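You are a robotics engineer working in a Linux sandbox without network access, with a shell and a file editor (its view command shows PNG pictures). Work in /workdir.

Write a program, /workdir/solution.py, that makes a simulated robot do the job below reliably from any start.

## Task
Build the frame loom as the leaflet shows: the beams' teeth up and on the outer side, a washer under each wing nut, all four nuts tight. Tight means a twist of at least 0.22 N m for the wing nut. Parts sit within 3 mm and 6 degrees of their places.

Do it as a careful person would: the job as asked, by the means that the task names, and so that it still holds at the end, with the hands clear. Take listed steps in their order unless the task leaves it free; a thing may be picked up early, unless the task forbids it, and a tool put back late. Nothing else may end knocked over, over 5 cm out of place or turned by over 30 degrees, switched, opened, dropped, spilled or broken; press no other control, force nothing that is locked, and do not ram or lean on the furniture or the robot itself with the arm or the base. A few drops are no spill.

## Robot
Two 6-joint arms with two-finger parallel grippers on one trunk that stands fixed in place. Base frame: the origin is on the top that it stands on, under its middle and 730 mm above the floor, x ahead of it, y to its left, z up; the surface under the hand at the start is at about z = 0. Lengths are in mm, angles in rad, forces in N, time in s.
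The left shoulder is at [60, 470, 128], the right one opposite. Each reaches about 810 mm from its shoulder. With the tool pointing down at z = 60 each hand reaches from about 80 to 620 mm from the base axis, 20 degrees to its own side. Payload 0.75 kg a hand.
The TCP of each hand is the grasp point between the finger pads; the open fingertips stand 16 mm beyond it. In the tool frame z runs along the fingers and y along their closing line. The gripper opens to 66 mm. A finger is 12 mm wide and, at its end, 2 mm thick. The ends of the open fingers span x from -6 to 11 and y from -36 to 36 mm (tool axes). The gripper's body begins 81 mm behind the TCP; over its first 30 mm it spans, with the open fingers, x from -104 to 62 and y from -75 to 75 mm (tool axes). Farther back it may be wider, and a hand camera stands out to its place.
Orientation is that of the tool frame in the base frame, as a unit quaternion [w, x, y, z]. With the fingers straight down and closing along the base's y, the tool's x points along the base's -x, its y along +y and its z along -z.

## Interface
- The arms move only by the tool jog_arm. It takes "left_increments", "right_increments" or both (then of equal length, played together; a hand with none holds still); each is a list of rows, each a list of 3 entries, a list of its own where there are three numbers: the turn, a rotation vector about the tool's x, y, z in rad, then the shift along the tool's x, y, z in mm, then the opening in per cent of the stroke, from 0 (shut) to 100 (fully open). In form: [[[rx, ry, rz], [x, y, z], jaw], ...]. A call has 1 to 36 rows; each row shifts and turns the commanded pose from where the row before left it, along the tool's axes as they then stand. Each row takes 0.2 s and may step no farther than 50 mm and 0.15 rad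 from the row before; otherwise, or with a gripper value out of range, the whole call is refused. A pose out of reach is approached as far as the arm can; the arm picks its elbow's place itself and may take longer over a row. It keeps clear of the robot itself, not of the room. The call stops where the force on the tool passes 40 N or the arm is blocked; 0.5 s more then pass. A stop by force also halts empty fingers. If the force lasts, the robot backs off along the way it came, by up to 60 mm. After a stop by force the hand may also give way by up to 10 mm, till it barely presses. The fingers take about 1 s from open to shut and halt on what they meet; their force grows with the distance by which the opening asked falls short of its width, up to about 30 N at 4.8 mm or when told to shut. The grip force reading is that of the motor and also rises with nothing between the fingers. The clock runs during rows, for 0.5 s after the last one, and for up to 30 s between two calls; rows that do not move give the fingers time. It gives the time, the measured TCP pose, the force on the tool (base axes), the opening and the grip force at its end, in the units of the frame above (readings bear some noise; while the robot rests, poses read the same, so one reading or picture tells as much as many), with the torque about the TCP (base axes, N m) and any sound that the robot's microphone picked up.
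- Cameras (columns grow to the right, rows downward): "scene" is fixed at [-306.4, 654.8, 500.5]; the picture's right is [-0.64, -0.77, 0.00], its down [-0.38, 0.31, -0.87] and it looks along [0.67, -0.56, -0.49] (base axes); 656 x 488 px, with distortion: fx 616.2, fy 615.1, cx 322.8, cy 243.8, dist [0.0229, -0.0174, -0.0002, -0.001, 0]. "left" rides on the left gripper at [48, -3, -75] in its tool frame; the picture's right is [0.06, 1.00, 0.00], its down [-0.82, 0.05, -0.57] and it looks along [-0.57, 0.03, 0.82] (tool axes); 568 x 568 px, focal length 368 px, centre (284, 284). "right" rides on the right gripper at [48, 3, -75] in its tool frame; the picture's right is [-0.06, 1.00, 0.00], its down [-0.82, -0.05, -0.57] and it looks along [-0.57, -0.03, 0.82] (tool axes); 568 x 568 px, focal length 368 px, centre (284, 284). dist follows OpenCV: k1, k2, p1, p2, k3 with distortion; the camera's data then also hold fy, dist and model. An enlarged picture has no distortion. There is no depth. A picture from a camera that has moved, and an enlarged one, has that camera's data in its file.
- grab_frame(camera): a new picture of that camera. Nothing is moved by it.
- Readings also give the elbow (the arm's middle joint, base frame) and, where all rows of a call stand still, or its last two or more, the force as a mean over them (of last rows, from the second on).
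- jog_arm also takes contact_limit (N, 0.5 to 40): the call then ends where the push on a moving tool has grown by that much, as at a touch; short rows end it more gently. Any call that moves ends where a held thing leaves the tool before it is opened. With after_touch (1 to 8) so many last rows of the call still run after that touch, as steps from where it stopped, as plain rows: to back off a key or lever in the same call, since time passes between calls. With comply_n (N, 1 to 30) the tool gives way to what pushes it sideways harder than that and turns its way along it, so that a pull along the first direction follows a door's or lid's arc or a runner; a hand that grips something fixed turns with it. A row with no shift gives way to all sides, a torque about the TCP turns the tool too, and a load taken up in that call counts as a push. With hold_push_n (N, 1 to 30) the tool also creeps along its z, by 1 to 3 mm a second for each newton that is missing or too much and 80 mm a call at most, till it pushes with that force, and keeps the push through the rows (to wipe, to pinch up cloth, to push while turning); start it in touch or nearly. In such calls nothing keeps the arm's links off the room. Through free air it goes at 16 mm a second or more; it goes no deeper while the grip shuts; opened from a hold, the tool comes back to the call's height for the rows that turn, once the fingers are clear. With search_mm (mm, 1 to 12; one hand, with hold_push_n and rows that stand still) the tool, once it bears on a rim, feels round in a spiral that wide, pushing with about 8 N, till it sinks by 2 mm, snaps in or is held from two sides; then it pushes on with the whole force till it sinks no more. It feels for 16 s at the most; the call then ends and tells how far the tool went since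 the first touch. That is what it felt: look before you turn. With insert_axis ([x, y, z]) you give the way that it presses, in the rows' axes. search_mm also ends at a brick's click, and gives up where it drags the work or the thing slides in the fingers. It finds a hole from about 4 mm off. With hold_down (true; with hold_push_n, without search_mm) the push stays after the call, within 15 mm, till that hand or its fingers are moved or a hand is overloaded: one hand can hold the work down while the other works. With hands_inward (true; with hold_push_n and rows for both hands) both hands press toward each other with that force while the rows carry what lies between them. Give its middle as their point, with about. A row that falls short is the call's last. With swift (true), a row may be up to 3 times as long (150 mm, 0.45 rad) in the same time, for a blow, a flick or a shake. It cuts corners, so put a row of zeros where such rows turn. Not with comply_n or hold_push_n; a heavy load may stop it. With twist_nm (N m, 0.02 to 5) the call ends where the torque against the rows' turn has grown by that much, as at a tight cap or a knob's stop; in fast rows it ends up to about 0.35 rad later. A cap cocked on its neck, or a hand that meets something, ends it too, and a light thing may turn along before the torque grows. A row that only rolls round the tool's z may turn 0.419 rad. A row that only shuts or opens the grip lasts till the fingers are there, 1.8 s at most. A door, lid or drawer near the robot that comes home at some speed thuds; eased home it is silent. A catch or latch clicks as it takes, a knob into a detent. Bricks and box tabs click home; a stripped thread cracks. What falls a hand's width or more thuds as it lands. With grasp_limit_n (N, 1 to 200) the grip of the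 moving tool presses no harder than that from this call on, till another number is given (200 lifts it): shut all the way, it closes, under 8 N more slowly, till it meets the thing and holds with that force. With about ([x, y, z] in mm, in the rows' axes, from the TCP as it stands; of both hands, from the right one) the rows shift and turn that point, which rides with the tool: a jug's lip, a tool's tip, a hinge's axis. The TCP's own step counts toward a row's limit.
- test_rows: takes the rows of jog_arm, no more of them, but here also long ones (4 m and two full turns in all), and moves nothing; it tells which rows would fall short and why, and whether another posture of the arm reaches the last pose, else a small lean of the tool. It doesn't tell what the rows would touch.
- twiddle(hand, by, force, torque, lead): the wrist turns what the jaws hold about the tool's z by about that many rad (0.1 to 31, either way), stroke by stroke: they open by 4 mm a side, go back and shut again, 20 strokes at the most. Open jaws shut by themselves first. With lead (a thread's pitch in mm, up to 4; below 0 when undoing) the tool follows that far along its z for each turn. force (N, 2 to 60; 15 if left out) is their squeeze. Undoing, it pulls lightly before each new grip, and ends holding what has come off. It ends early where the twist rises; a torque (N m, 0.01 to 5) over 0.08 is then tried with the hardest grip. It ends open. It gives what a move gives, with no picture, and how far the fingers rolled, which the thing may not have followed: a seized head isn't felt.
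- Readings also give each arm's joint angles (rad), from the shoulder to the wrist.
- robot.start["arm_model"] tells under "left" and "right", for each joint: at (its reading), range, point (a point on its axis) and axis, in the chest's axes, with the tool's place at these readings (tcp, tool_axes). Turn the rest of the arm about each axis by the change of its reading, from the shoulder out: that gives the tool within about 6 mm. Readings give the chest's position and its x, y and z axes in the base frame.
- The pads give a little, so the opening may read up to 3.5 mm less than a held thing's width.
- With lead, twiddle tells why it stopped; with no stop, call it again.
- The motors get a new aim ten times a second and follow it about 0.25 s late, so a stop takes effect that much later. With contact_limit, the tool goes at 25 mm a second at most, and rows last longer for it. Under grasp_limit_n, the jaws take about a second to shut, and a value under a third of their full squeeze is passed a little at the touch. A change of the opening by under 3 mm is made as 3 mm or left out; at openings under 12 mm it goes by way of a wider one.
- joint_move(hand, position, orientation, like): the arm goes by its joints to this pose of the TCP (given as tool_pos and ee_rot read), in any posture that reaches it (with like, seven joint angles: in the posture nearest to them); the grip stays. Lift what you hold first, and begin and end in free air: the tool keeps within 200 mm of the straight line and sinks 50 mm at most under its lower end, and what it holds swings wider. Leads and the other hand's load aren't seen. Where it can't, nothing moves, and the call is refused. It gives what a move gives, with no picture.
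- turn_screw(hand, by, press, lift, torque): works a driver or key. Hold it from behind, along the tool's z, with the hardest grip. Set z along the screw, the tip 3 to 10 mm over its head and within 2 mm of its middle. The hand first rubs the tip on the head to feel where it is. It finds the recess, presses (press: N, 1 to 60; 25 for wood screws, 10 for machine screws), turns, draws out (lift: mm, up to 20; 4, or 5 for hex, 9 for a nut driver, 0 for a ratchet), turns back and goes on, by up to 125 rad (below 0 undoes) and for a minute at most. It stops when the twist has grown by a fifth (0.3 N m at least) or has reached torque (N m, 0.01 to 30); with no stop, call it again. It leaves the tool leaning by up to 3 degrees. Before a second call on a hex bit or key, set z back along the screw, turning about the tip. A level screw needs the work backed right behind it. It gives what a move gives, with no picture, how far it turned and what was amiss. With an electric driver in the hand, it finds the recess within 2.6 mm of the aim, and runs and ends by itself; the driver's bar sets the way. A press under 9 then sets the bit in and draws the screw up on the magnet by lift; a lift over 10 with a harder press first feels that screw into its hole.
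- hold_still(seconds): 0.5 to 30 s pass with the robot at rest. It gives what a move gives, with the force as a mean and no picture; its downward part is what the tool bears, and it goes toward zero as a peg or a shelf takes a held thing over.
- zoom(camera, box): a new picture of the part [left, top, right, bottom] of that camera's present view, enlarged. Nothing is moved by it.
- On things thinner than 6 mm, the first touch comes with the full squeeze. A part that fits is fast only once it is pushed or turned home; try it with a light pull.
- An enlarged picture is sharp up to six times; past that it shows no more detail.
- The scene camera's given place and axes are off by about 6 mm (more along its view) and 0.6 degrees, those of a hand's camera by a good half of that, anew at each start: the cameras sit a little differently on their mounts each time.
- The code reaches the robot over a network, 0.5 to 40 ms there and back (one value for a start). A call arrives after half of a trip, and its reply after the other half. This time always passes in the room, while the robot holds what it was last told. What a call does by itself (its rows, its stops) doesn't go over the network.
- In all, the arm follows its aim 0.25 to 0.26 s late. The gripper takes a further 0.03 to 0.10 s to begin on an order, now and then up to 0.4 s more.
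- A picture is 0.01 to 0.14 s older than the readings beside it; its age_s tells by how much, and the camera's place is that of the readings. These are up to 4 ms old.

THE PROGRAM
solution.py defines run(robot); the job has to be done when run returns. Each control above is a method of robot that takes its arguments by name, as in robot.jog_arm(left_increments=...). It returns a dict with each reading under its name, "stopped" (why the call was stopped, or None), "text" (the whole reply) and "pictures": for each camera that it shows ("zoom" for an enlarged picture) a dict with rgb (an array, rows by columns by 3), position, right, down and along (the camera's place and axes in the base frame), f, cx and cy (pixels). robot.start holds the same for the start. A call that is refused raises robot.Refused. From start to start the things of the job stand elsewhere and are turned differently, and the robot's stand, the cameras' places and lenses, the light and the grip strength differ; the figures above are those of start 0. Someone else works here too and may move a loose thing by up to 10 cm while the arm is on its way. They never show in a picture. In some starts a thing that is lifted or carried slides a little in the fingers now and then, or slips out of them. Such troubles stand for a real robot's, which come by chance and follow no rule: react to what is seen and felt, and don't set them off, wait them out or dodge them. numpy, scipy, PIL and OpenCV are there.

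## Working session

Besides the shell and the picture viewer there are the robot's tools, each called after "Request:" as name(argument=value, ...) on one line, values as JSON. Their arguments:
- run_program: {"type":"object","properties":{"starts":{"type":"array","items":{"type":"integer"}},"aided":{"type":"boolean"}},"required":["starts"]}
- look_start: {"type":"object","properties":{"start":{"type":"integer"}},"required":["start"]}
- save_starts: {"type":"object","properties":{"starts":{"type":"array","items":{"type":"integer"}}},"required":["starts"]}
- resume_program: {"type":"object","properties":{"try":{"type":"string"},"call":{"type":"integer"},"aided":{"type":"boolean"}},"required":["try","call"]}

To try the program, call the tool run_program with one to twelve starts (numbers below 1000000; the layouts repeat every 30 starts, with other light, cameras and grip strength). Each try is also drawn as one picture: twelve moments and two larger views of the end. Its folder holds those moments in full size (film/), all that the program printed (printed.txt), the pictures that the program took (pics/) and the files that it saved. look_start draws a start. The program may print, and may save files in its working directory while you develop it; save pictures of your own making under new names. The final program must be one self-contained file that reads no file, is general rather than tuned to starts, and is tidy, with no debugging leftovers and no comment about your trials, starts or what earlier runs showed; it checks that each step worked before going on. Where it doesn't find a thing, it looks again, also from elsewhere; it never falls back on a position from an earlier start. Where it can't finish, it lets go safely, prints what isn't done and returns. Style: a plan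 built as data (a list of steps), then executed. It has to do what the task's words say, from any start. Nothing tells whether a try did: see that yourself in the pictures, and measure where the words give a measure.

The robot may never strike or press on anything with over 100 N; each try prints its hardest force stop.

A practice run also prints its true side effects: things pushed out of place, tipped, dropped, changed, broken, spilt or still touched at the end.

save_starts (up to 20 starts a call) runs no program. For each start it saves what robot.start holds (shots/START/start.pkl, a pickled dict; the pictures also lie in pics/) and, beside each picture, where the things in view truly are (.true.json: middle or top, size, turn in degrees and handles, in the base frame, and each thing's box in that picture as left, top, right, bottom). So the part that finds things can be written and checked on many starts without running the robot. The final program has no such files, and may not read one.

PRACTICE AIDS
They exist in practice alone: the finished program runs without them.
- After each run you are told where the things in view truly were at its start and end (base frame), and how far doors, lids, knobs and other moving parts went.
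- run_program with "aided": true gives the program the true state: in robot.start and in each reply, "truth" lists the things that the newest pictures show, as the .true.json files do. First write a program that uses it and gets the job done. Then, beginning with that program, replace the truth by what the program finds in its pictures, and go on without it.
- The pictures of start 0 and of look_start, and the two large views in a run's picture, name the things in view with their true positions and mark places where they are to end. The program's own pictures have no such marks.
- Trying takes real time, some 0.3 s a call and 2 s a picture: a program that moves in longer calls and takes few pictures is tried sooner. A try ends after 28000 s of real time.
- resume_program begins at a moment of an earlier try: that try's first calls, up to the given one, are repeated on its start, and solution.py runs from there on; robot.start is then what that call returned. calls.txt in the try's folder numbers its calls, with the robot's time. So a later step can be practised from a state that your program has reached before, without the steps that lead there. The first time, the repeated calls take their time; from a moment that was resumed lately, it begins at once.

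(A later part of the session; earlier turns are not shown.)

```bash
cd /workdir && cat src/40_arm.py src/50_bench.py
```

```text
# ---------------------------------------------------------------- arms

LIMITS = np.array([[-2.5, -1.6, 0.5, -1.9, 0.12, -3.0], [2.5, 1.2, 3.0, 1.9, 2.15, 3.0]])
LINKS = [(0, 0, 0), (0, 0, 0), (59.55, 0, 300), (0, 0, 200), (0, 0, 100), (0, 0, 199.8)]
UPPER, FORE, HAND = np.hypot(59.55, 300), 300.0, 199.8
STROKE = 66.0
# how far off the base, the joint zeros, the camera mount and the sag of three joints may be
DOUBTS = np.r_[6, 6, 3, 0.012, 0.012, 0.02, rad([2, 2, 2, 4, 3, 4]), 4, 4, 4, [0.006] * 3, [0.01] * 3]


class Stopped(Exception):
    """A move ended before its last row."""


def chain(q):
    """The joints' poses, from the shoulder; the last one is the tool's."""
    R, p, joints = np.eye(3), np.zeros(3), []
    for angle, link, turn in zip(q, LINKS, (rot_z, rot_y, rot_y, rot_z, rot_y, rot_z)):
        p = p + R @ link
        R = R @ turn(angle)
        joints.append(pose(R, p))
    return joints


def forward(q):
    return chain(q)[-1]


def sagging(q):
    """How the joints give under the arm's weight, for each of the three sag figures."""
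    fore = np.sin(q[1] + q[2])
    return np.eye(6)[:, [1, 2, 4]] * [(np.sin(q[1] + 0.2) + fore) / 2, fore, np.sin(q[1] + q[2] + q[4])]


def backward(T):
    """The joint angles for a pose of the tool; beyond reach the elbow is straight."""
    x, y, z = T[:3, 3] - HAND * T[:3, 2]
    cosine = np.clip((x * x + y * y + z * z - UPPER ** 2 - FORE ** 2) / (2 * UPPER * FORE), -1, 1)
    bend, kink = np.arccos(cosine), np.arctan2(LINKS[2][0], LINKS[2][2])
    waist = np.arctan2(y, x)
    lean = np.arctan2(np.hypot(x, y), z) - np.arctan2(FORE * np.sin(bend), UPPER + FORE * cosine) - kink
    M = (rot_z(waist) @ rot_y(lean + bend + kink)).T @ T[:3, :3]
    return np.array([waist, lean, bend + kink, np.arctan2(M[1, 2], M[0, 2]),
                     np.arccos(np.clip(M[2, 2], -1, 1)), np.arctan2(M[2, 1], -M[2, 0])])


def from_quaternion(wxyz):
    w, v = wxyz[0], np.array(wxyz[1:])
    return rot(unit(v) * 2 * np.arctan2(norm(v), w))


def camera_pose(picture):
    u, _, v = np.linalg.svd(np.array([picture['right'], picture['down'], picture['along']]).T)
    return pose(u @ v, picture['position'])


def turning(axes, centres, point):
    return np.c_[np.cross(axes, point - centres), axes].T


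def between(A, B, pace, turn=0.12):
    """Poses along the straight way from A to B."""
    step = gap(A, B)
    n = int(max(1, np.ceil(norm(step[:3]) / pace), np.ceil(norm(step[3:]) / turn)))
    return [nudge(A, step * i / n) for i in range(1, n + 1)]


def joint_steps(a, b, pace):
    """Joint angles from a to b, so that the tool moves by about pace at a time."""
    n = int(max(norm(forward(a)[:3, 3] - forward(b)[:3, 3]) / pace, abs(b - a).max() * 280 / pace)) + 1
    return [a + (b - a) * i / n for i in range(1, n + 1)]


class Arm:
    """Moves one arm. Poses are true ones, as far as the calibration in self.errors tells."""

    def __init__(self, robot, side):
        self.robot, self.side = robot, side
        start = robot.start
        self.shoulder = shift(*np.add(start['arm_model'][side]['point'][1], start['chest position']))
        hand = 1 if side == 'left' else -1
        self.given_mount = pose(rot_z(rad(90 - 3.43 * hand)) @ rot_x(rad(-35.07)), (48, -2.88 * hand, -74.7))
        self.errors, self.calibrated, self.skews, self.grey = np.zeros(len(DOUBTS)), False, [], None
        self.lens = {key: start['pictures'][side][key] for key in ('f', 'cx')}
        self.note(start)
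        self.aim, self.bias, self.way = self.q.copy(), np.zeros(6), np.zeros(6)
        self.jaw, self.held, self.width = STROKE, None, 0.0

    def note(self, reply):
        self.read = pose(from_quaternion(reply[self.side + '_ee_rot']), reply[self.side + '_tool_pos'])
        self.q = self.joints_of(self.read)
        self.opening, self.force = reply[self.side + '_opening'], norm(reply[self.side + '_force'])
        self.twist = -self.read[:3, 2] @ reply[self.side + '_torque']

    def joints_of(self, read):
        return backward(inv(self.shoulder) @ read)

    @property
    def base(self):
        return nudge(self.shoulder, self.errors[:6])

    @property
    def mount(self):
        return nudge(self.given_mount, self.errors[12:18])

    @property
    def T(self):
        return self.tool_at(self.q)

    def offsets(self, q):
        return self.errors[6:12] + sagging(q) @ self.errors[18:]

    def tool_at(self, q):
        return self.base @ forward(q + self.offsets(q))

    def slopes(self, q, point):
        """How each joint shifts and turns what is at this point."""
        joints = self.base @ np.array(chain(q + self.offsets(q)))
        return turning(joints[range(6), :3, [2, 1, 1, 2, 1, 2]], joints[:, :3, 3], point)

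    def solve(self, T, slack=0.0):
        """The joint readings at which the tool truly stands at T, or None; they may be cut short by slack."""
        true = backward(inv(self.base) @ T)
        q = true - self.offsets(true - self.offsets(true))
        q[5] = self.q[5] + wrap(q[5] - self.q[5]) if abs(q[5]) > 3 else q[5]
        return np.clip(q, *LIMITS) if (abs(np.clip(q, *LIMITS) - q) <= slack).all() else None

    @staticmethod
    def friction(q):
        """How far each joint trails its aim while it moves."""
        load = (np.sin(q[1] + 0.2) + np.sin(q[1] + q[2])) / 2
        return rad([0.2, 0.15 + 0.5 * load, 0.33, 0.08, 0.05, 0.25])

    def send(self, aims, jaws, **options):
        """Plays one row for each of the aims, which are joint angles."""
        last, rows = forward(self.aim), []
        for aim, jaw in zip(aims, jaws):
            T = forward(aim)
            for part in between(last, T, 49, 0.148):
                step = inv(last) @ part
                rows.append([rot_log(step[:3, :3]).tolist(), step[:3, 3].tolist(), 100 * jaw / STROKE])
                last = part
        self.aim, self.jaw = aims[-1], jaws[-1]
        self.play(rows, **options)

    def play(self, rows, **options):
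        for i in range(0, len(rows), 36):
            reply = self.robot.jog_arm(**{self.side + '_increments': rows[i:i + 36]}, **options)
            self.note(reply)
            short = [text for key, text in reply.items() if 'out of reach' in key]
            if reply['stopped'] or short:
                self.aim, self.way = self.q.copy(), np.zeros(6)
                raise Stopped(reply['stopped'] or 'the hand fell short in ' + short[0])

    def follow(self, path, jaw=None, learn=True):
        """Runs through joint angles, leading each joint by its friction."""
        before = self.q
        heading, aims = np.zeros(6), []
        for q, last in zip(path, [before] + path[:-1]):
            heading = np.clip(heading + (q - last) / rad(0.06), -1, 1)
            aims.append(q + self.bias + heading * self.friction(q))
        self.way = heading
        self.send(aims, [self.jaw if jaw is None else jaw] * len(aims))
        if learn:
            moved = np.clip((self.q - before) / rad(0.1), -1, 1) if len(path) == 1 else heading
            band = self.friction(self.q)
            lag = self.aim - self.q
            bias = np.where(abs(moved) == 1, lag - moved * band, np.clip(self.bias, lag - 0.7 * band, lag + 0.7 * band))
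            if abs(bias).max() > 0.045 and self.force < 10:
                # no free arm lags so much: its commanded pose is not the one on record
                note('REBASE', deg(bias), self.force)
                self.aim, bias = self.aim - bias, np.zeros(6)
            self.bias = bias.clip(-0.045, 0.045)

    def line(self, T, pace=30.0, jaw=None, learn=True):
        path = [self.solve(P, 0.05) for P in between(self.T, T, pace)]
        if any(q is None for q in path):
            raise Stopped('the way leads out of reach')
        self.follow(path, jaw, learn)

    def creep(self, T, point, pace=4.0):
        """A short, exact step of the tool's point: the wrist makes up for big joints that would have to turn back."""
        weights = np.array([1, 1, 0.5, 25, 25, 80])
        miss = gap(self.T @ shift(*point), T @ shift(*point))
        slopes = self.slopes(self.q, apply(self.T, point))
        free, sinking = np.ones(6, bool), np.linalg.solve(slopes, np.eye(6)[2] * miss[2])
        for _ in range(4):
            step = np.linalg.lstsq(slopes * free * weights[:, None], miss * weights, rcond=None)[0] * free
            free[:3] &= ((step * self.way >= 0) | (step * sinking > rad(0.15) ** 2))[:3]
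        way = np.where(abs(step) > rad(0.02), np.sign(step), self.way)
        wound = self.aim + (way - self.way) * self.friction(self.q)
        self.way, n = way, int(norm(miss[:3]) / pace) + 1
        self.send([wound + step * min(i, n) / n for i in range(1, n + 3)], [self.jaw] * (n + 2))
        note('  creep', miss * [1, 1, 1, 57.3, 57.3, 57.3], '->', gap(self.T @ shift(*point), T @ shift(*point)) * [1, 1, 1, 57.3, 57.3, 57.3], 'lag', deg(self.aim - self.q), way.astype(int))

    def swing(self, q, pace=40.0, jaw=None):
        """Goes to the joint angles q with all joints turning evenly."""
        self.follow(joint_steps(self.q, q, pace), jaw)

    def settle(self):
        """Takes the lead off the joints, which would else sink slowly on."""
        self.way = np.zeros(6)
        self.send([np.r_[(self.q + self.bias)[:5], self.aim[5]]], [self.jaw])

    def trim(self, T):
        """Eases the hand toward T, but for its roll, where it works in one place for long."""
        q = self.solve(T)
        if q is not None and norm(apply(T, 16 * EZ) - apply(self.T, 16 * EZ)) > 1:
            self.send([self.aim + 0.6 * (q - self.q) * (np.arange(6) < 5)], [self.jaw])

    def roll(self, angle, pace=0.4, **options):
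        """Turns the last joint alone."""
        n = int(abs(angle) / pace) + 1
        self.aim = self.aim + angle * np.eye(6)[5]
        self.play([[[0, 0, angle / n], [0, 0, 0], 100 * self.jaw / STROKE]] * n, **options)

    def rest(self):
        self.send([self.aim], [self.jaw])

    def grip(self, jaw, **options):
        self.send([self.aim], [jaw], **options)

    def look(self, points=None, rim=0.0):
        """A picture from the hand's camera, enlarged round the points if there are any."""
        if points is None:
            picture = self.robot.grab_frame(camera=self.side)['pictures'][self.side]
        else:
            local = apply(inv(self.T @ self.mount), points)
            at = local[:, :2] / np.maximum(local[:, 2:], 1) * self.lens['f'] + self.lens['cx']
            at = np.clip(at, 0, 2 * self.lens['cx'])
            half = np.ptp(at, axis=0).max() / 2 + 8 + rim * self.lens['f'] / max(60, local[:, 2].mean())
            half = np.clip(half, 50, self.lens['cx'])
            middle = np.clip((at.min(0) + at.max(0)) / 2, half, 2 * self.lens['cx'] - half)
            box = np.r_[middle - half, middle + half].round().astype(int).tolist()
            picture = self.robot.zoom(camera=self.side, box=box)['pictures']['zoom']
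        read = camera_pose(picture) @ inv(self.given_mount)
        self.skews.append(read[:3, 3] - self.read[:3, 3])
        view = View(picture, self.grey)
        view.q, view.opening = self.joints_of(shift(*-np.median(self.skews, 0)) @ read), self.opening
        self.grey = view.grey if self.grey is None else self.grey
        return self.place(view)

    def place(self, view):
        """Gives the view its camera's pose by the present calibration, and masks the fingers."""
        view.tool = self.tool_at(view.q)
        view.T = view.tool @ self.mount
        fingers = view.paint(hand_shape(round(view.opening), False), view.tool) >= 0
        width = int((1.2 if self.calibrated else 7) * view.f / 100) * 2 + 1
        view.blocked = cv2.dilate(fingers.astype(np.uint8), np.ones((width, width))) > 0
        return view


class Sight:
    """A thing's pose as a hand's camera saw it; the thing None stands for that hand's fingertips."""

    def __init__(self, arm, view, thing, T, covariance):
        self.arm, self.q, self.thing, self.seen = arm, view.q, thing, inv(view.T) @ T
        self.weight = np.linalg.inv(np.linalg.cholesky(covariance))

    def miss(self):
        """The weighted miss, and its slopes against the arm's errors."""
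        arm = self.arm
        tool = arm.tool_at(self.q) if self.thing else np.eye(4)
        camera = tool @ arm.mount
        seen, target = (camera @ self.seen, self.thing.T) if self.thing else (camera @ self.seen @ PAD, PAD)
        at = seen[:3, 3]
        swing = arm.slopes(self.q, at) * bool(self.thing)
        slopes = np.c_[np.c_[np.eye(6, 3), turning(np.eye(3), arm.base[:3, 3], at)] * bool(self.thing), swing,
                       np.eye(6, 3) @ tool[:3, :3], turning(tool[:3, :3].T, camera[:3, 3], at), swing @ sagging(self.q)]
        return self.weight @ gap(target, seen), self.weight @ slopes * DOUBTS


def calibrate(sights):
    """Fits the arms' errors, and the places of the things, to all the sights."""
    arms = list(dict.fromkeys(sight.arm for sight in sights))
    things = list(dict.fromkeys(sight.thing for sight in sights if sight.thing))
    n, slide = len(DOUBTS), np.eye(6)[:, [0, 1, 5]] * [50, 50, 0.2]
    for turn in range(6):
        miss, J = np.zeros((len(sights), 6)), np.zeros((len(sights), 6, n * len(arms) + 3 * len(things)))
        for i, sight in enumerate(sights):
            miss[i], J[i, :, n * arms.index(sight.arm):][:, :n] = sight.miss()
            if sight.thing:
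                J[i, :, n * len(arms) + 3 * things.index(sight.thing):][:, :3] = -sight.weight @ slide
        J, sizes = J.reshape(miss.size, -1), norm(miss, axis=1)
        trust = 1 / (1 + (turn > 1) * (sizes / max(6, 2.5 * np.median(sizes))) ** 4)
        x = np.concatenate([arm.errors / DOUBTS for arm in arms] + [np.zeros(3 * len(things))])
        weighted = J.T * np.repeat(trust, 6)
        step = -np.linalg.solve(weighted @ J + np.eye(len(x)), weighted @ miss.ravel() + x)
        for arm, change in zip(arms, step[:n * len(arms)].reshape(-1, n)):
            arm.errors = arm.errors + change * DOUBTS
        for thing, change in zip(things, step[n * len(arms):].reshape(-1, 3)):
            thing.local = nudge(thing.local, slide @ change)
    return sizes


# ---------------------------------------------------------------- what lies on the bench

FLOOR = (90, -330), (610, 520)
BEARERS = BOARD, FRAME, WARP_BEAM, BLOCK


class Thing:
    """A thing whose pose is kept relative to its parent: the table (None), a hand or the frame."""

    def __init__(self, kind, T):
        self.kind, self.shape, self.parent, self.local = kind, kind.shape, None, T
        self.lost, self.propped, self.tried, self.missed_at = False, False, Counter(), []

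    @property
    def T(self):
        return self.local if self.parent is None else self.parent.T @ self.local

    @property
    def middle(self):
        return apply(self.T, self.shape.middle)

    @property
    def upright(self):
        return self.T[2, 2] > 0.8

    @property
    def known(self):
        return not (self.lost or getattr(self.parent, 'lost', False))

    def attach(self, parent, T):
        self.parent, self.local = parent, T if parent is None else inv(parent.T) @ T

    def bears(self, point):
        """Whether the point lies on one of the thing's ridges."""
        (x, y, z), (out, half, height) = apply(inv(self.T), point), RIDGES[self.kind]
        return bool(self.upright and abs(abs(x) - out) < 9 and abs(y) < half + 5 and abs(z - height - 1) < 4)

    def footprints(self):
        return [outline_of(apply(self.T, points))
                for points in (self.shape.corners if self.kind is STAND else [self.shape.tips])]


def outline_of(points, rim=0.0):
    """The convex outline of the points on the table, with a rim."""
    around = rim * np.array([rot_z(a)[0, :2] for a in np.arange(8) * np.pi / 4])
    return cv2.convexHull((points[:, None, :2] + around).reshape(-1, 2).astype(np.float32))[:, 0]


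def levelled(T):
    return flat(T[0, 3], T[1, 3], yaw_of(T))


def squared(T):
    """The orientation of T, turned the least so that its steepest axis is plumb."""
    steepest = T[:3, np.argmax(abs(T[2, :3]))]
    axis = np.cross(steepest * np.sign(steepest[2]), EZ)
    return rot(unit(axis) * np.arcsin(norm(axis))) @ T[:3, :3]


def settled(shape, T):
    return grounded(shape, pose(squared(T), T[:3, 3]))


class Bench:
    """Finds the things and keeps track of them."""

    def __init__(self):
        self.things, self.sights = [Thing(STAND, np.eye(4))], []

    def all(self, kind):
        return [thing for thing in self.things if thing.kind is kind]

    def missing(self, kind):
        return kind.count - sum(not thing.lost for thing in self.all(kind))

    def blockers(self, but):
        return [(thing.shape, thing.T) for thing in self.things if thing is not but and thing.known]

    def floor_plan(self, skip, reserved):
        """A function that tells how far points are from the things, the reserved outlines and the border."""
        corner, free = np.array(FLOOR[0]), np.zeros(np.ptp(FLOOR, axis=0)[::-1] // 2, np.uint8)
        free[1:-1, 1:-1] = 1
        for outline in [o for thing in self.things if thing is not skip for o in thing.footprints()] + list(reserved):
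            cv2.fillConvexPoly(free, ((outline - corner) / 2).round().astype(np.int32), 0)
        distances = 2 * cv2.distanceTransform(free, cv2.DIST_L2, 5)

        def spare(points):
            i = np.clip((points[..., :2] - corner) / 2, 0, np.array(free.shape[::-1]) - 1).round().astype(int)
            return distances[i[..., 1], i[..., 0]]

        return spare

    def clearance(self, shape, T, skip=(), most=15.0):
        """How near the shape at T comes to the things, up to most."""
        centre, skin = apply(T, shape.middle), None
        for thing in self.things:
            if thing in skip or norm(thing.middle - centre) > shape.size + thing.shape.size + most:
                continue
            to_thing = inv(thing.T) @ T
            most = thing.shape.distance(apply(to_thing, shape.skin), most)
            most = shape.distance(apply(inv(to_thing), thing.shape.skin), max(most, 0)) if most > 0 else most
            if most <= 0:
                break
        return most

    def unexplained(self, view, but=None, through=(BOARD,)):
        free = ~view.blocked
        for thing in self.things:
            if thing is not but and thing.known and thing.kind not in through:
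                free &= ~view.cover(thing.shape, thing.T, 4 if thing.shape.size > 150 else 2)
        return free

    def level_at(self, kind, view, pixel):
        """The height at which a thing lies that shows at this pixel."""
        levels = [0.0]
        for thing in self.things:
            if kind.shape.size < 50 and thing.known and thing.upright and thing.kind in BEARERS and thing.kind is not kind:
                for corners in thing.shape.corners:
                    top = apply(thing.T, corners)
                    point = view.ground(pixel, top[:, 2].max() + kind.shape.middle[2])
                    if np.ptp(corners, axis=0)[:2].min() > 19 and cv2.pointPolygonTest(outline_of(top), point[:2], False) > 0:
                        levels.append(top[:, 2].max())
            if kind is WASHER and thing.known and thing.kind in RIDGES:
                height = RIDGES[thing.kind][2]
                levels += [height] * thing.bears(view.ground(pixel, height + 1))
        return max(levels)

    def can_lie(self, shape, T):
        """Whether a thing at T would be borne by something, and be within nothing."""
        things = [thing for thing in self.things if thing.known]
        sunk = min([lowest(shape, T)] + [thing.shape.distance(apply(inv(thing.T) @ T, shape.skin), 0) for thing in things])
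        return sunk > -4.5 and min(lowest(shape, T), self.clearance(shape, T, set(self.things) - set(things), 5)) < 4.5

    def detect(self, view, kind, spread, free, blockers=(), fallen=False):
        """Fits of the kind to the patches of its colour; what has fallen may lie aslant and on top of things."""
        free, fits, rests = free.copy(), [], kind.rests + kind.tumbles * fallen
        for _, point in patches(view, kind, free, 0)[:kind.count + 3]:
            if any(kind.shape.distance(apply(inv(f.T), [point]), 8) < 8 for f in fits):
                continue
            pixel = view.pixels(point)[0]
            level, reach, tries = self.level_at(kind, view, pixel), kind.shape.size / 10 + 1, []
            heights = {level} | ({0, 18, 36} if kind.shape.size > 30 else set()) if fallen else ()
            for odds, z, loose, mm in [(1, level, spread, reach)] + [(0.8, z, kind.propped, reach + 4) for z in heights]:
                for T in match(view, kind, rests, view.ground(pixel, z + kind.shape.middle[2]), free, z):
                    f = Fit(kind.shape, T, loose(T), [view], mm, blockers)
                    f.propped = odds < 1
                    if not fallen or self.can_lie(kind.shape, f.T):
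                        tries.append((odds * f.merit, f))
            for _, f in sorted(tries, key=lambda way: -way[0])[:1]:
                f.shows, f.fill = filling(view, kind, f.T, free)
                TRACE.append((kind.name, f.share, f.shows, f.fill, f.count, apply(f.T, kind.shape.middle), view, f.T, f.firm))
                if f.share > 0.5 and f.firm > 0.35 and f.shows > 0.45 and f.fill > 0.55:
                    fits.append(f)
                    free &= ~view.cover(kind.shape, f.T, 2)
        return fits

    def sight_fingers(self, arm, views):
        """In the mean of many pictures the fingers stand out against an even ground."""
        mean = sum(view.rgb.astype(np.float32) for view in views) / len(views)
        view = View(dict(rgb=mean, f=views[0].f, cx=views[0].c[0] + 0.5, cy=views[0].c[1] + 0.5), arm.grey)
        view.q, view.opening = views[0].q, views[0].opening
        arm.place(view).blocked[:] = False
        spread = spread_about(view.tool, view.T[:3, 3], 4, 0.4)
        f = Fit(hand_shape(view.opening, False, 0.5), view.tool, spread, [view], 8)
        TRACE.append(('finger', f.share))
        if f.share > 0.7:
            self.sights.append(Sight(arm, view, None, f.T, spread_of(0.1, 0.15, 0.5, 0.5)))
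            calibrate(self.sights)
            arm.calibrated = True

    def sight_marks(self, arm, view, kinds):
        """Calibrates the arm further on those big things of which there is only one."""
        def spread(T):
            return spread_about(T, view.T[:3, 3], 8, 4)

        for kind in kinds:
            arm.place(view)
            known = self.all(kind)
            settled = len({id(sight.q) for sight in self.sights if sight.arm is arm and sight.thing}) > 2
            fits = [Fit(kind.shape, thing.T, spread(thing.T), [view], 14) for thing in known]
            fits = [f for f in fits if f.share > 0.6 and f.count > 60]
            if not fits and not (known and settled):
                fits = self.detect(view, kind, spread, self.unexplained(view, *known))
            for f in fits[:1]:
                thing = known[0] if known else Thing(kind, levelled(f.T))
                if abs(wrap(yaw_of(f.T) - yaw_of(thing.T))) > np.pi / 2:
                    f.T = f.T @ flat(0, 0, np.pi)
                if norm(gap(f.T, thing.T) / [90, 90, 90, 0.3, 0.3, 0.3]) < 1:
                    floor = spread_about(f.T, view.T[:3, 3], *((0.15, 0.03) if kind is FRAME else (0.4, 0.1)))
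                    self.things += [] if known else [thing]
                    self.sights.append(Sight(arm, view, thing, f.T, f.covariance + floor))
                    calibrate(self.sights)
        view.cache.clear()

    def find_leaflet(self, views):
        """The leaflet's foot is a long border between the table and what looks white from everywhere."""
        cells = np.stack(np.meshgrid(np.arange(250, 850, 5.0), np.arange(-450, 600, 5.0), 0), -1)[:, :, 0]
        white, looks = 0, 0.5
        for view in views:
            at = view.pixels(cells)[0].astype(np.float32)
            free = (~view.blocked).astype(np.float32)
            white = white + cv2.remap(view.likeness(PAPER) * free, at, None, cv2.INTER_LINEAR)
            looks = looks + cv2.remap(free, at, None, cv2.INTER_LINEAR)
            view.cache.clear()
        x, y = np.meshgrid(np.arange(-20, 21) * 5.0, np.arange(-52, 53) * 5.0)
        peaks = []
        for yaw in rad(np.arange(-16, 17, 2)):
            deep, wide = x * np.cos(yaw) + y * np.sin(yaw), abs(y * np.cos(yaw) - x * np.sin(yaw))
            stencil = 2 * ((deep > 0) & (deep < 25) & (wide < 210)) - ((abs(deep) < 25) & (wide < 245))
            score = cv2.matchTemplate((white / looks).astype(np.float32), stencil.astype(np.float32), cv2.TM_CCORR)
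            _, best, _, (i, j) = cv2.minMaxLoc(score)
            peaks.append((best / (stencil > 0).sum(), flat(*cells[j + 52, i + 20, :2], yaw)))
        best, T = max(peaks, key=lambda peak: peak[0])
        if best > 0.15:
            foot = apply(T, np.linspace(-210 * EY, 210 * EY, 15))
            views = sorted(views, key=lambda view: (abs(view.pixels(foot)[0] - view.c) > view.c).any(1).sum())[:10]
            f = Fit(LEAFLET.shape, T, spread_of(15, 1, 0.3, 3), views, 15, self.blockers(None))
            self.things.append(Thing(LEAFLET, f.T if f.share > 0.5 else T))
            for view in views:
                view.cache.clear()

    def gather(self, views, through=(BOARD,)):
        """Adds the things that are missing and show in these pictures, also on top of the kinds in through."""
        for kind, view in product(KINDS, views):
            if self.missing(kind):
                free = self.unexplained(view, through=[other for other in through if other is not kind])
                fallen = bool(kind.grips) and kind is not FRAME and any(thing.lost for thing in self.all(kind))
                fits = self.detect(view, kind, kind.spread, free, self.blockers(None), fallen)
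                ghosts = [T for thing in self.all(kind) for T in thing.missed_at]
                fits = [f for f in fits if sum(norm(gap(T, f.T)[:3]) < 5 for T in ghosts) < 2]
                for f in sorted(fits, key=lambda f: -f.firm)[:self.missing(kind)]:
                    if len(self.all(kind)) < kind.count:
                        self.things.append(Thing(kind, f.T))
                    else:
                        lost = [thing for thing in self.all(kind) if thing.lost]
                        thing = min(lost, key=lambda thing: norm(thing.T[:3, 3] - f.T[:3, 3]))
                        note('found', thing, f.T, f.share, f.firm, f.propped, gap(thing.T, f.T)[:3], truth_of(thing, f.T))
                        if kind is FRAME:
                            f.T = levelled(f.T) @ flat(0, 0, np.pi * (f.T[:3, 0] @ thing.T[:3, 0] < 0))
                        thing.attach(None, f.T)
                        thing.lost, thing.propped = False, f.propped
                view.cache.clear()
        for board in self.all(BOARD):
            if sum(apply(inv(board.T), washer.middle)[0] for washer in self.all(WASHER) if self.perch(washer) is board) > 0:
                board.local = board.local @ flat(0, 0, np.pi)

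    def perch(self, thing):
        """The thing on whose ridge this one lies, if it is a washer."""
        if thing.kind is WASHER and thing.parent is None:
            return next((base for base in self.things if base.kind in RIDGES and base.bears(thing.middle)), None)
        return None

    def doubt(self, view):
        """Marks the loose things as lost that ought to show in this picture and do not."""
        for thing in self.things:
            if thing.kind in KINDS and thing.known and thing.parent is None:
                free = self.unexplained(view, thing)
                shows, fill = filling(view, thing.kind, thing.T, free)
                if shows > 0.5 and fill < 0.65:
                    f = Fit(thing.shape, thing.T, thing.kind.spread(thing.T), [view], 8, self.blockers(thing))
                    thing.lost = f.share < 0.4
                    note('doubt', thing, shows, fill, f.share)


TRACE = []
```

```bash
cd /workdir && cat src/60_hands.py
```

```text
# ---------------------------------------------------------------- reaching and looking

# x, y (mirrored for the right arm), z; heading, pitch and roll of the hand in degrees
HIGH_STATIONS = [(326, 133, 361, 155, 30, 0), (433, 257, 311, -155, 35, 0), (326, 377, 341, -155, 30, 0),
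                 (189, 205, 312, -155, 25, 0), (176, 109, 295, 90, 15, 0), (337, 220, 325, 0, 0, 0)]
LOW_STATIONS = [(390, 190, 205, -55, 5, 10), (340, 150, 205, 60, 0, -10), (300, 230, 140, 0, -15, 0),
                (290, 110, 160, 40, 15, 15), (320, 140, 150, -25, -5, -18), (410, 240, 125, 70, 10, 0),
                (410, 230, 125, -75, 10, 0), (250, 130, 125, 20, -20, 0)]
PARKED = (260, 470, 230, 0, 0, 0)


class Trouble(Exception):
    """Something did not go as planned; the step looks again and tries anew."""


def pointing(p, yaw, pitch=0.0, roll=0.0):
    """A pose of the tool with the fingers down; at yaw 0 its camera is on the robot's side."""
    return pose(rot_z(yaw) @ np.diag([-1.0, 1, -1]) @ rot_y(pitch) @ rot_x(roll), p)


def heading(arm, point):
    return np.arctan2(point[1] - arm.shoulder[1, 3], point[0] - arm.shoulder[0, 3])


def station(arm, x, y, z, yaw, pitch, roll):
    side = 1 if arm.side == 'left' else -1
    return pointing((x, side * y, z), heading(arm, (x, side * y)) + side * rad(yaw), rad(pitch), side * rad(roll))


def strain(arm, *poses):
    """How awkward the worst of the poses is for the arm; infinite out of reach."""
    worst = 0.0
    for q in map(arm.solve, poses):
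        if q is None or q[4] < 0.3 or q[2] < 0.6 or abs(q[5]) > 2.9:
            return np.inf
        worst = max(worst, 4 * max(0, 1.1 - q[2]) + max(0, abs(q[5]) - 2.2) + 2 * max(0, 0.7 - q[4]) + 0.5 * abs(q[3]))
    return worst


class Eyes(Bench):
    """Takes the two hands and their cameras round among the things."""

    def __init__(self, robot):
        super().__init__()
        self.robot = robot
        self.left, self.right = self.arms = Arm(robot, 'left'), Arm(robot, 'right')

    def room(self, arm, T, jaw, most):
        """How near the hand at T, and what it holds, come to the other things."""
        most = self.clearance(hand_shape(round(jaw)), T, [arm.held], most)
        return self.clearance(arm.held.shape, T @ arm.held.local, [arm.held], most) if arm.held else most

    def over(self, arm, T, height):
        """Joint angles for T lifted till all of the hand is at this height, and drawn in if need be."""
        low = min([lowest(hand_shape(STROKE), T)] + ([lowest(arm.held.shape, T @ arm.held.local)] if arm.held else []))
        inward = -rot_z(heading(arm, T[:3, 3])) @ EX
        for back in range(0, 200, 15):
            q = arm.solve(shift(*(back * inward + max(0, height - low) * EZ)) @ T, 0.3)
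            if q is not None and q[2] > 0.55:
                return q
        return None

    def travel(self, arm, T, jaw=None):
        """Takes the hand to T, over whatever lies between; the other hand makes way first."""
        if norm(T[:2, 3] - station(arm, *PARKED)[:2, 3]) > 1:
            self.park(self.left if arm is self.right else self.right)
        goal = arm.solve(T)
        widest, routes = max(arm.opening, jaw or 0), []
        middle = [station(arm, 320, 240, 20, 0, 0, 0)]
        for height, via in ((30, []), (62, []), (85, []), (110, []), (85, middle), (140, []), (140, middle), (220, middle)):
            stops = [arm.q] + [self.over(arm, P, height) for P in (arm.T, *via, T)] + [goal]
            if all(q is not None for q in stops):
                way = [arm.tool_at(q) for a, b in zip(stops[1:], stops[2:-1]) for q in joint_steps(a, b, 20)]
                room = min(min(self.room(arm, P, widest, 14), lowest(hand_shape(STROKE), P)) for P in way)
                routes.append((room, stops))
                if room >= 14:
                    break
        if not routes:
            raise Trouble('a place is out of reach')
        room, stops = max(routes, key=lambda route: route[0])
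        note('travel', arm.side, T, 'room', room, len(routes))
        for a, b in zip(stops, stops[1:]):
            if abs(a - b).max() > 0.004:
                arm.swing(b, jaw=jaw if a is not stops[0] else None)
        if jaw is not None and arm.jaw != jaw:
            arm.grip(jaw)

    def park(self, arm):
        if norm(arm.T[:2, 3] - station(arm, *PARKED)[:2, 3]) > 60:
            self.travel(arm, station(arm, *PARKED))

    def survey(self):
        """Calibrates both arms on the things while looking round, and finds all the things."""
        views = []
        for arm in self.arms:
            arm.swing(arm.solve(station(arm, *PARKED)), jaw=STROKE)
        for arm, marks in zip(self.arms, ((FRAME, STICK, BAR), (BOARD, FRAME, STICK))):
            own = []
            for stop in HIGH_STATIONS + LOW_STATIONS:
                arm.swing(arm.solve(station(arm, *stop)))
                arm.rest()
                own.append(arm.look())
            arm.swing(arm.solve(station(arm, *PARKED)))
            self.sight_fingers(arm, own)
            for view in own:
                self.sight_marks(arm, view, marks)
            views += [(arm, view) for view in own]
        views = [arm.place(view) for arm, view in views]
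        self.find_leaflet(views)
        self.gather(views)

    def lookouts(self, point):
        """Poses from which a camera sees the table round the point, then those that take in all of it."""
        near = []
        for arm, yaw in product(self.arms, range(-150, 151, 50)):
            T = pointing((0, 0, 0), heading(arm, point) + rad(yaw), rad(20))
            T = shift(point[0], point[1]) @ T @ arm.mount @ shift(z=-270) @ inv(arm.mount)
            if strain(arm, T) < 1.5 and self.room(arm, T, STROKE, 30) >= 30:
                near.append((strain(arm, T) + abs(yaw) / 200, arm, T))
        near = [way[1:] for way in sorted(near, key=lambda way: way[0])]
        return near[:5:2] + [(arm, station(arm, *stop)) for stops in (HIGH_STATIONS, LOW_STATIONS)
                             for arm in self.arms for stop in stops]

    def review(self, arm):
        """Brings what is known up to date with a picture from where the hand is."""
        arm.rest()
        view = arm.look()
        self.doubt(view)
        self.gather([view])
        self.gather([view], BEARERS)

    def search(self, kind):
        """Looks round till all things of the kind are known."""
        lost = [thing for thing in self.all(kind) if thing.lost]
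        lookouts = self.lookouts(lost[0].middle if lost else (300, 0))
        first = len(lost[0].missed_at) % 3 if lost else 0
        for arm, T in lookouts[first:] + lookouts[:first]:
            if not self.missing(kind):
                return
            if not arm.held:
                self.travel(arm, T, STROKE)
                self.review(arm)
        for thing in lost:
            thing.tried['search'] += thing.lost

    def inspect(self, things):
        """Looks at each of the things anew, from near by."""
        for thing in things:
            arm, T = self.lookouts(thing.middle)[thing.tried[None] % 3]
            thing.tried[None] += 1
            self.travel(arm, T, STROKE)
            self.locate(arm, thing)

    def fit(self, thing, view, guesses, spread, mm):
        """Corrects the thing's pose by a picture; tells whether it was there."""
        f = best_fit(thing.shape, guesses, spread, view, mm, self.blockers(thing))
        note('fit', view, thing, f)
        if f.share < 0.55 or f.firm < 0.35 or f.count < 30:
            return False
        thing.attach(thing.parent, f.T)
        return True

    def locate(self, arm, thing):
        """Measures a thing that lies under the hand."""
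        kind, was = thing.kind, thing.T
        up, tilt = (4, 6) if thing.propped else {WASHER: (0.1, 0.3), NUT: (0.3, 4)}.get(kind, (1, 0.3))
        spread = spread_of(4, up, tilt, 0.01 if kind is WASHER else 5)
        arm.rest()
        view, guesses = arm.look(apply(was, thing.shape.tips), 10), [was]
        if kind is NUT:
            level = self.level_at(kind, view, view.pixels(thing.middle)[0])
            guesses = match(view, kind, kind.rests, thing.middle, self.unexplained(view, thing, BEARERS), level) or guesses
            guesses += [was] * thing.propped
        if not self.fit(thing, view, guesses, spread, 5):
            thing.lost = True
            thing.missed_at.append(was)
            self.review(arm)
            raise Trouble('the %s is not where it was' % kind.name)
        if kind is NUT and thing.T[:3, 0] @ was[:3, 0] < 0:
            thing.local = thing.local @ flat(0, 0, np.pi)
        if thing.T[2, 2] > np.cos(rad(8)) and not thing.propped:
            thing.local = pose(squared(thing.T), thing.T[:3, 3])
        if norm(gap(was, thing.T) / [20, 20, 20, 0.45, 0.45, 0.45]) > 1:
            raise Trouble('the %s does not lie as it seemed to' % kind.name)

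    def locate_held(self, arm):
        """Measures how the thing lies in the fingers, in which it may have slid; tells whether it was made out."""
        thing, axes = arm.held, np.kron(np.eye(2), arm.T[:3, :3])
        deep, roll, spin = {WASHER: (0.15, 1, 0.01), NUT: (2, 3, 5), BLOCK: (2, 0.5, 1)}.get(thing.kind, (2, 0.1, 1))
        tight = axes @ np.diag(np.r_[2, 0.4, deep, rad([roll, 4, spin])] ** 2) @ axes.T
        loose = axes @ np.diag(np.r_[8, 0.6, 4, rad([2 + roll, 15, 2 * spin])] ** 2) @ axes.T

        def glance(rim):
            return arm.look(apply(thing.T, thing.shape.tips), rim)

        if not self.fit(thing, glance(3), [thing.T], tight, 3.5):
            view, was = glance(20), thing.T
            slid = [nudge(was, axes @ np.r_[x, 0, 0, 0, rad(pitch), 0]) for x in (0, -8, 8) for pitch in (0, -20, 20)]
            if thing.kind is NUT:
                pad = apply(inv(was) @ arm.T, PAD[:3, 3])
                slid += [was @ shift(*pad) @ flat(0, 0, rad(turn)) @ shift(*-pad) for turn in (-36, -18, 18, 36)]
            thing.attach(arm, best_fit(thing.shape, slid, loose, view, 9).T)
            if not self.fit(thing, glance(3), [thing.T], loose, 3.5):
                thing.attach(arm, was)
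                return False
        note('in hand', thing.local)
        return True


# ---------------------------------------------------------------- picking up and putting down

HOVER = 45.0
RELAY = np.array([270.0, 0, 0])


class Hold:
    """A way to take a thing: the arm, one of its kind's grips, which way round, and the hand's pitch."""

    def __init__(self, arm, thing, grip, sense, pitch, perched=False):
        self.arm, self.thing, self.grip, self.sense, self.pitch, self.perched = arm, thing, grip, sense, pitch, perched
        self.key, self.jaw = (arm, grip, sense, np.sign(pitch)), grip.width + 14
        T = self.T
        self.cost = strain(arm, T, shift(z=HOVER) @ T) + abs(pitch) * 1.2
        self.rank = self.cost + 0.5 * grip.use + thing.tried[self.key]
        if thing.kind is NUT and not thing.upright:
            touches = apply(thing.T, grip.point + np.outer((-0.5, 0.5), grip.width * grip.axis))
            self.rank += 0.25 * max(0, lowest(thing.shape, thing.T) + 8 - touches[:, 2].min())

    @property
    def press(self):
        """How far the fingertips aim below the ground, to be sure of a washer that lies flat."""
        return 2.6 * (self.thing.kind is WASHER and not self.perched)

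    @property
    def T(self):
        thing, place = self.thing, self.thing.T
        across = unit(self.sense * place[:3, :3] @ self.grip.axis * [1, 1, thing.kind is not NUT])
        down = unit(across * across[2] - EZ)
        R = np.c_[np.cross(across, down), across, down] @ rot_y(self.pitch)
        T = pose(R, apply(place, self.grip.point)) @ inv(self.grip.pad)
        sunk = lowest(thing.shape, place) - lowest(hand_shape(self.grip.width + 4, False), T)
        if thing.kind is WASHER:
            return shift(z=(sunk - self.press) * (not self.perched)) @ T
        return shift(z=sunk + 1 if thing.kind is NUT and not thing.upright else max(0, sunk + 1)) @ T

    @property
    def local(self):
        return inv(self.T) @ self.thing.T


class Hands(Eyes):
    """Carries things from place to place."""

    def holds(self, arms, thing, use, pitches=(0,)):
        """The ways in which the arms reach the thing; the easy ones, and those not yet tried, first."""
        up, base = thing.T[2, :3], self.perch(thing)
        grips = [grip for grip in thing.kind.grips
                 if use in (grip.use, MOVING) and abs(up @ grip.axis) < 0.6 and up[0] * grip.point[0] > -6]
        if base:
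            thing.local, grips = pose(base.T[:3, :3], thing.T[:3, 3]), grips[:1]
        ways = [Hold(arm, thing, grip, sense, rad(pitch), bool(base))
                for grip, arm, sense, pitch in product(grips, arms, (1, -1), pitches)]
        return sorted((hold for hold in ways if hold.cost < np.inf), key=lambda hold: hold.rank)

    def admits(self, T, jaw, width, skip):
        """Whether there is room for the hand to come down to T and shut there."""
        hand = hand_shape(round(jaw))
        return apply(T, hand.tips)[hand.tips[:, 2] < -60, 2].min() > 8 and all(
            self.clearance(shape, shift(z=up) @ T, skip, 3) > 1.5
            for shape, up in ((hand, 2), (hand_shape(width), 2), (hand, 20), (hand, HOVER)))

    def fits_in(self, hold, skip=()):
        """Whether there is room for the hold, with the fingers opened a little less if need be."""
        for spare in (14, 9, 6):
            hold.jaw = hold.grip.width + spare
            if self.admits(shift(z=hold.press) @ hold.T, hold.jaw, hold.grip.width, [hold.thing, *skip]):
                return True
        return False

    def lower(self, arm, T, last=(6, 2, 0)):
        """Comes down on T in shorter and shorter steps, each of which corrects the one before."""
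        arm.line(shift(z=13) @ T, 15)
        for up in last:
            arm.creep(shift(z=up) @ T, TIP)

    def align(self, arm, T, last, points, aside, up=np.inf):
        """Comes down on T, anew while these points of the hand end too far aside, or too high or low."""
        for tried in range(4):
            if tried:
                arm.line(shift(z=21) @ T, 10)
            self.lower(arm, T, last)
            miss = apply(arm.T, points) - apply(T, points) - last[-1] * EZ
            note('ALIGN', norm(miss[:, :2], axis=1).max(), miss[:, 2].mean())
            if norm(miss[:, :2], axis=1).max() < aside and abs(miss[:, 2].mean()) < up:
                break

    def pick(self, hold):
        arm, thing, width = hold.arm, hold.thing, hold.grip.width
        self.travel(arm, shift(z=HOVER) @ hold.T, min(STROKE, width + 30))
        self.locate(arm, thing)
        thing.tried[hold.key] += 1
        if strain(arm, hold.T) == np.inf or not self.fits_in(hold):
            raise Trouble('there is no room to take the %s' % thing.kind.name)
        arm.line(shift(z=27) @ hold.T, jaw=hold.jaw)
        self.align(arm, hold.T, (6, 2, 0), [TIP], 2.5, 1.5 if hold.perched else np.inf)
        note('grip error', inv(hold.T) @ arm.T)
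        arm.grip(0)
        note('opening', arm.opening, width)
        if not width - 4.5 < arm.opening < width + 1.5:
            arm.grip(hold.jaw)
            arm.line(shift(z=HOVER) @ arm.T)
            thing.lost = thing.propped
            raise Trouble('the fingers missed the %s' % thing.kind.name)
        local = inv(arm.T) @ thing.T
        point, across = apply(local, hold.grip.point), local[:3, :3] @ hold.grip.axis
        turn = np.cross(across, EY) * np.sign(across[1]) * (thing.kind is not NUT)
        thing.parent, thing.local = arm, pose(rot(turn), point * [1, 0, 1]) @ shift(*-point) @ local
        arm.held, arm.width, thing.propped, thing.missed_at = thing, arm.opening, False, []

    def release(self, arm, parent=None, spare=12):
        thing, arm.held = arm.held, None
        thing.attach(parent, thing.T)
        arm.settle()
        arm.grip(min(STROKE, arm.opening + spare))
        if abs(arm.T[2, 1]) > 0.55:
            arm.line(arm.T @ shift(z=-25), 8)
        arm.line(shift(z=HOVER) @ arm.T, 20)

    def put(self, arm, place, base=None):
        """Sets what the hand holds down at this pose, on the table or on base."""
        thing = arm.held
        self.travel(arm, shift(z=22) @ place @ inv(thing.local))
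        arm.rest()
        self.locate_held(arm)
        if base:
            on_base = inv(base.T) @ place
            self.locate(arm, base)
            place = base.T @ on_base
            self.align(arm, place @ inv(thing.local), (6, 2, -0.5), [TIP], 1.1, 1.8)
        else:
            T = place @ inv(thing.local)
            self.lower(arm, shift(z=max(0, -lowest(hand_shape(round(arm.width)), T)) - 1.2) @ T, (4, 0))
        self.release(arm)
        thing.attach(None, place if base else settled(thing.shape, thing.T))

    def berths(self, thing, attitude, near, reserved):
        """Free places for the thing in this attitude, at any yaw; those near the point and with much room first."""
        spare, shape = self.floor_plan(thing, reserved), thing.shape
        cells = np.stack(np.meshgrid(*[np.arange(*span, 12.0) for span in np.transpose(FLOOR)], 0), -1).reshape(-1, 3)
        cells = cells[spare(cells) > 20]
        places = []
        for turn in range(-180, 180, 30):
            rest = grounded(shape, pose(rot_z(rad(turn)) @ attitude) @ shift(*-shape.middle))
            room = spare(cells[:, None] + apply(rest, shape.skin[::len(shape.skin) // 60 + 1])).min(1)
            cost = norm((cells - near)[:, :2], axis=1) + 3 * np.maximum(0, 28 - room) + abs(turn) / 6
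            places += [(cost[i], cells[i], rest) for i in np.nonzero(room > 13)[0]]
        for _, cell, rest in sorted(places, key=lambda place: place[0])[:900]:
            yield shift(*cell) @ rest

    def berth(self, arm, thing, local, width, attitude, near, wanted, reserved=()):
        """The best of the berths at which the arm can set the thing down, held so, and which is wanted."""
        for place in self.berths(thing, attitude, near, reserved):
            T = place @ inv(local)
            if strain(arm, T, shift(z=HOVER) @ T) < 1.2:
                if wanted(Thing(thing.kind, settled(thing.shape, place))) and self.admits(T, width + 12, width, [thing]):
                    return place
        return None

    def move(self, thing, near, wanted, reserved=(), attitude=None):
        """Takes the thing to a berth near the point; tells whether there was a way."""
        attitude = squared(thing.T) if attitude is None else attitude
        for hold in self.holds(self.arms, thing, MOVING, (0, -20, 20, -36, 36)):
            if hold.cost < 3.5 and self.fits_in(hold):
                place = self.berth(hold.arm, thing, hold.local, hold.grip.width, attitude, near, wanted, reserved)
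                if place is not None:
                    note('MOVE', thing, hold.arm.side, thing.middle, '->', place)
                    self.pick(hold)
                    self.put(hold.arm, place)
                    return True
        return False

    def slants(self, thing, skip=()):
        """Holds of a thing on its side by which it can be stood up, each with the attitude that it then gets."""
        ways = self.holds(self.arms, thing, TURNING, (-36, -29, 29, 36))
        for hold in sorted(ways, key=lambda hold: hold.rank - abs(hold.pitch) * 3):
            R = (pointing((0, 0, 0), 0) @ hold.local)[:3, :3]
            R = rot(unit(np.cross(R[:, 2], EZ)) * min(np.arccos(R[2, 2]), rad(38))) @ R
            if hold.cost < 2.2 and R[2, 2] > np.cos(rad(26 if thing.kind is NUT else 20)) and self.fits_in(hold, skip):
                yield hold, R

    def stand_up(self, thing, near, wanted):
        """Sets a thing that lies on its side upright near the point; tells whether there was a way."""
        for hold, attitude in self.slants(thing):
            place = self.berth(hold.arm, thing, hold.local, hold.grip.width, attitude, near, wanted)
            if place is not None:
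                note('STAND', thing, hold.arm.side, deg(hold.pitch), deg(np.arccos(attitude[2, 2])), 'grip', thing.kind.grips.index(hold.grip), apply(thing.T, hold.grip.point), '->', place)
                self.pick(hold)
                self.put(hold.arm, place)
                return True
        return False

    def roll_over(self, thing, near):
        """Sets a tumbled beam on an edge from which it falls a quarter turn nearer to upright, if there is a way."""
        lie = deg(np.arctan2(-thing.T[2, 0], thing.T[2, 2]))
        edge = rot_y(rad(127 if abs(lie) > 125 else 48 * np.sign(lie)))
        thing.lost = self.move(thing, near, lambda _: True, attitude=edge)
        return thing.lost

    def ways_out(self, thing):
        """Shifts by which the thing slides freely to where it can be taken, short ones first, and where it ends."""
        def room(step, up):
            return self.clearance(thing.shape, shift(*step + up * EZ) @ thing.T, [thing], 2)

        least = room(np.zeros(3), 2) - 0.7
        for far, angle in product((20, 35, 50, 70), range(0, 360, 30)):
            step = far * rot_z(rad(angle + 13 * thing.tried[None]))[:, 0]
            if all(room(step * part, 2) > least for part in np.linspace(0, 1, far // 4)):
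                there = Thing(thing.kind, shift(*step) @ thing.T)
                if room(step, -2) > 0:
                    there.local = settled(thing.shape, there.T)
                if any(self.fits_in(hold, [thing]) for hold in self.holds(self.arms, there, MOVING) if hold.cost < 1.5):
                    yield step, there.T

    def drag(self, thing):
        """Draws a thing out of a tight place, with shut fingers on top of it; tells whether there was a way."""
        def touch(R, aside):
            T = pose(R, apply(thing.T, thing.kind.grips[0].point) + aside + 20 * EZ) @ shift(*-TIP)
            while thing.shape.distance(apply(inv(thing.T) @ T, tips), 1) > 0.2 and apply(T, TIP)[2] > 0:
                T = shift(z=-0.3) @ T
            return T

        tips = np.array([(x, y, 16) for x in np.linspace(-1.9, 8.2, 7) for y in (-3, 3)])
        for step, end in islice(self.ways_out(thing), 8):
            for pitch, aside, arm, yaw in product((0, -20, 20), (0, 4.5), self.arms, range(0, 360, 30)):
                R = pointing((0, 0, 0), heading(arm, thing.middle) + rad(yaw), rad(pitch))[:3, :3]
                if strain(arm, *(pose(R, thing.middle + s) for s in (0, step, HOVER * EZ))) < 1.2:
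                    T = touch(R, aside * unit(step))
                    if all(self.admits(shift(*step * part) @ T, 5, 5, [thing]) for part in (0, 0.3, 0.6, 1)):
                        note('DRAG', thing, arm.side, thing.middle, step)
                        self.travel(arm, shift(z=HOVER) @ T, 50)
                        self.locate(arm, thing)
                        T = shift(z=-2.5) @ touch(R, aside * unit(step))
                        arm.grip(5)
                        self.lower(arm, T)
                        arm.line(shift(*step) @ T, 4, learn=False)
                        arm.line(shift(z=HOVER) @ arm.T, 20)
                        thing.local = end
                        return True
        return False

    def set_aside(self, arm, near):
        thing = arm.held
        for attitude in squared(thing.T), (pointing((0, 0, 0), 0) @ thing.local)[:3, :3]:
            place = self.berth(arm, thing, thing.local, round(arm.width), attitude, near, lambda _: True)
            if place is not None:
                return self.put(arm, place)
        raise Trouble('there is no room to set the %s down' % thing.kind.name)

    def empty(self, arm):
        """Lifts the hand clear after a mishap, and sets down what it may still hold."""
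        thing = arm.held
        arm.settle()
        if thing and (thing.kind is FRAME or abs(arm.opening - arm.width) > 5):
            thing.attach(None, grounded(thing.shape, thing.T))
            arm.held, thing.lost = None, True
        if not arm.held:
            arm.grip(np.clip(arm.opening + 12, 26, STROKE))
        above = self.over(arm, arm.T, min(lowest(hand_shape(STROKE), arm.T) + 40, 75))
        arm.swing(arm.q - 0.15 * np.eye(6)[1] if above is None else above, 15)
        if arm.held:
            self.set_aside(arm, thing.middle)
```

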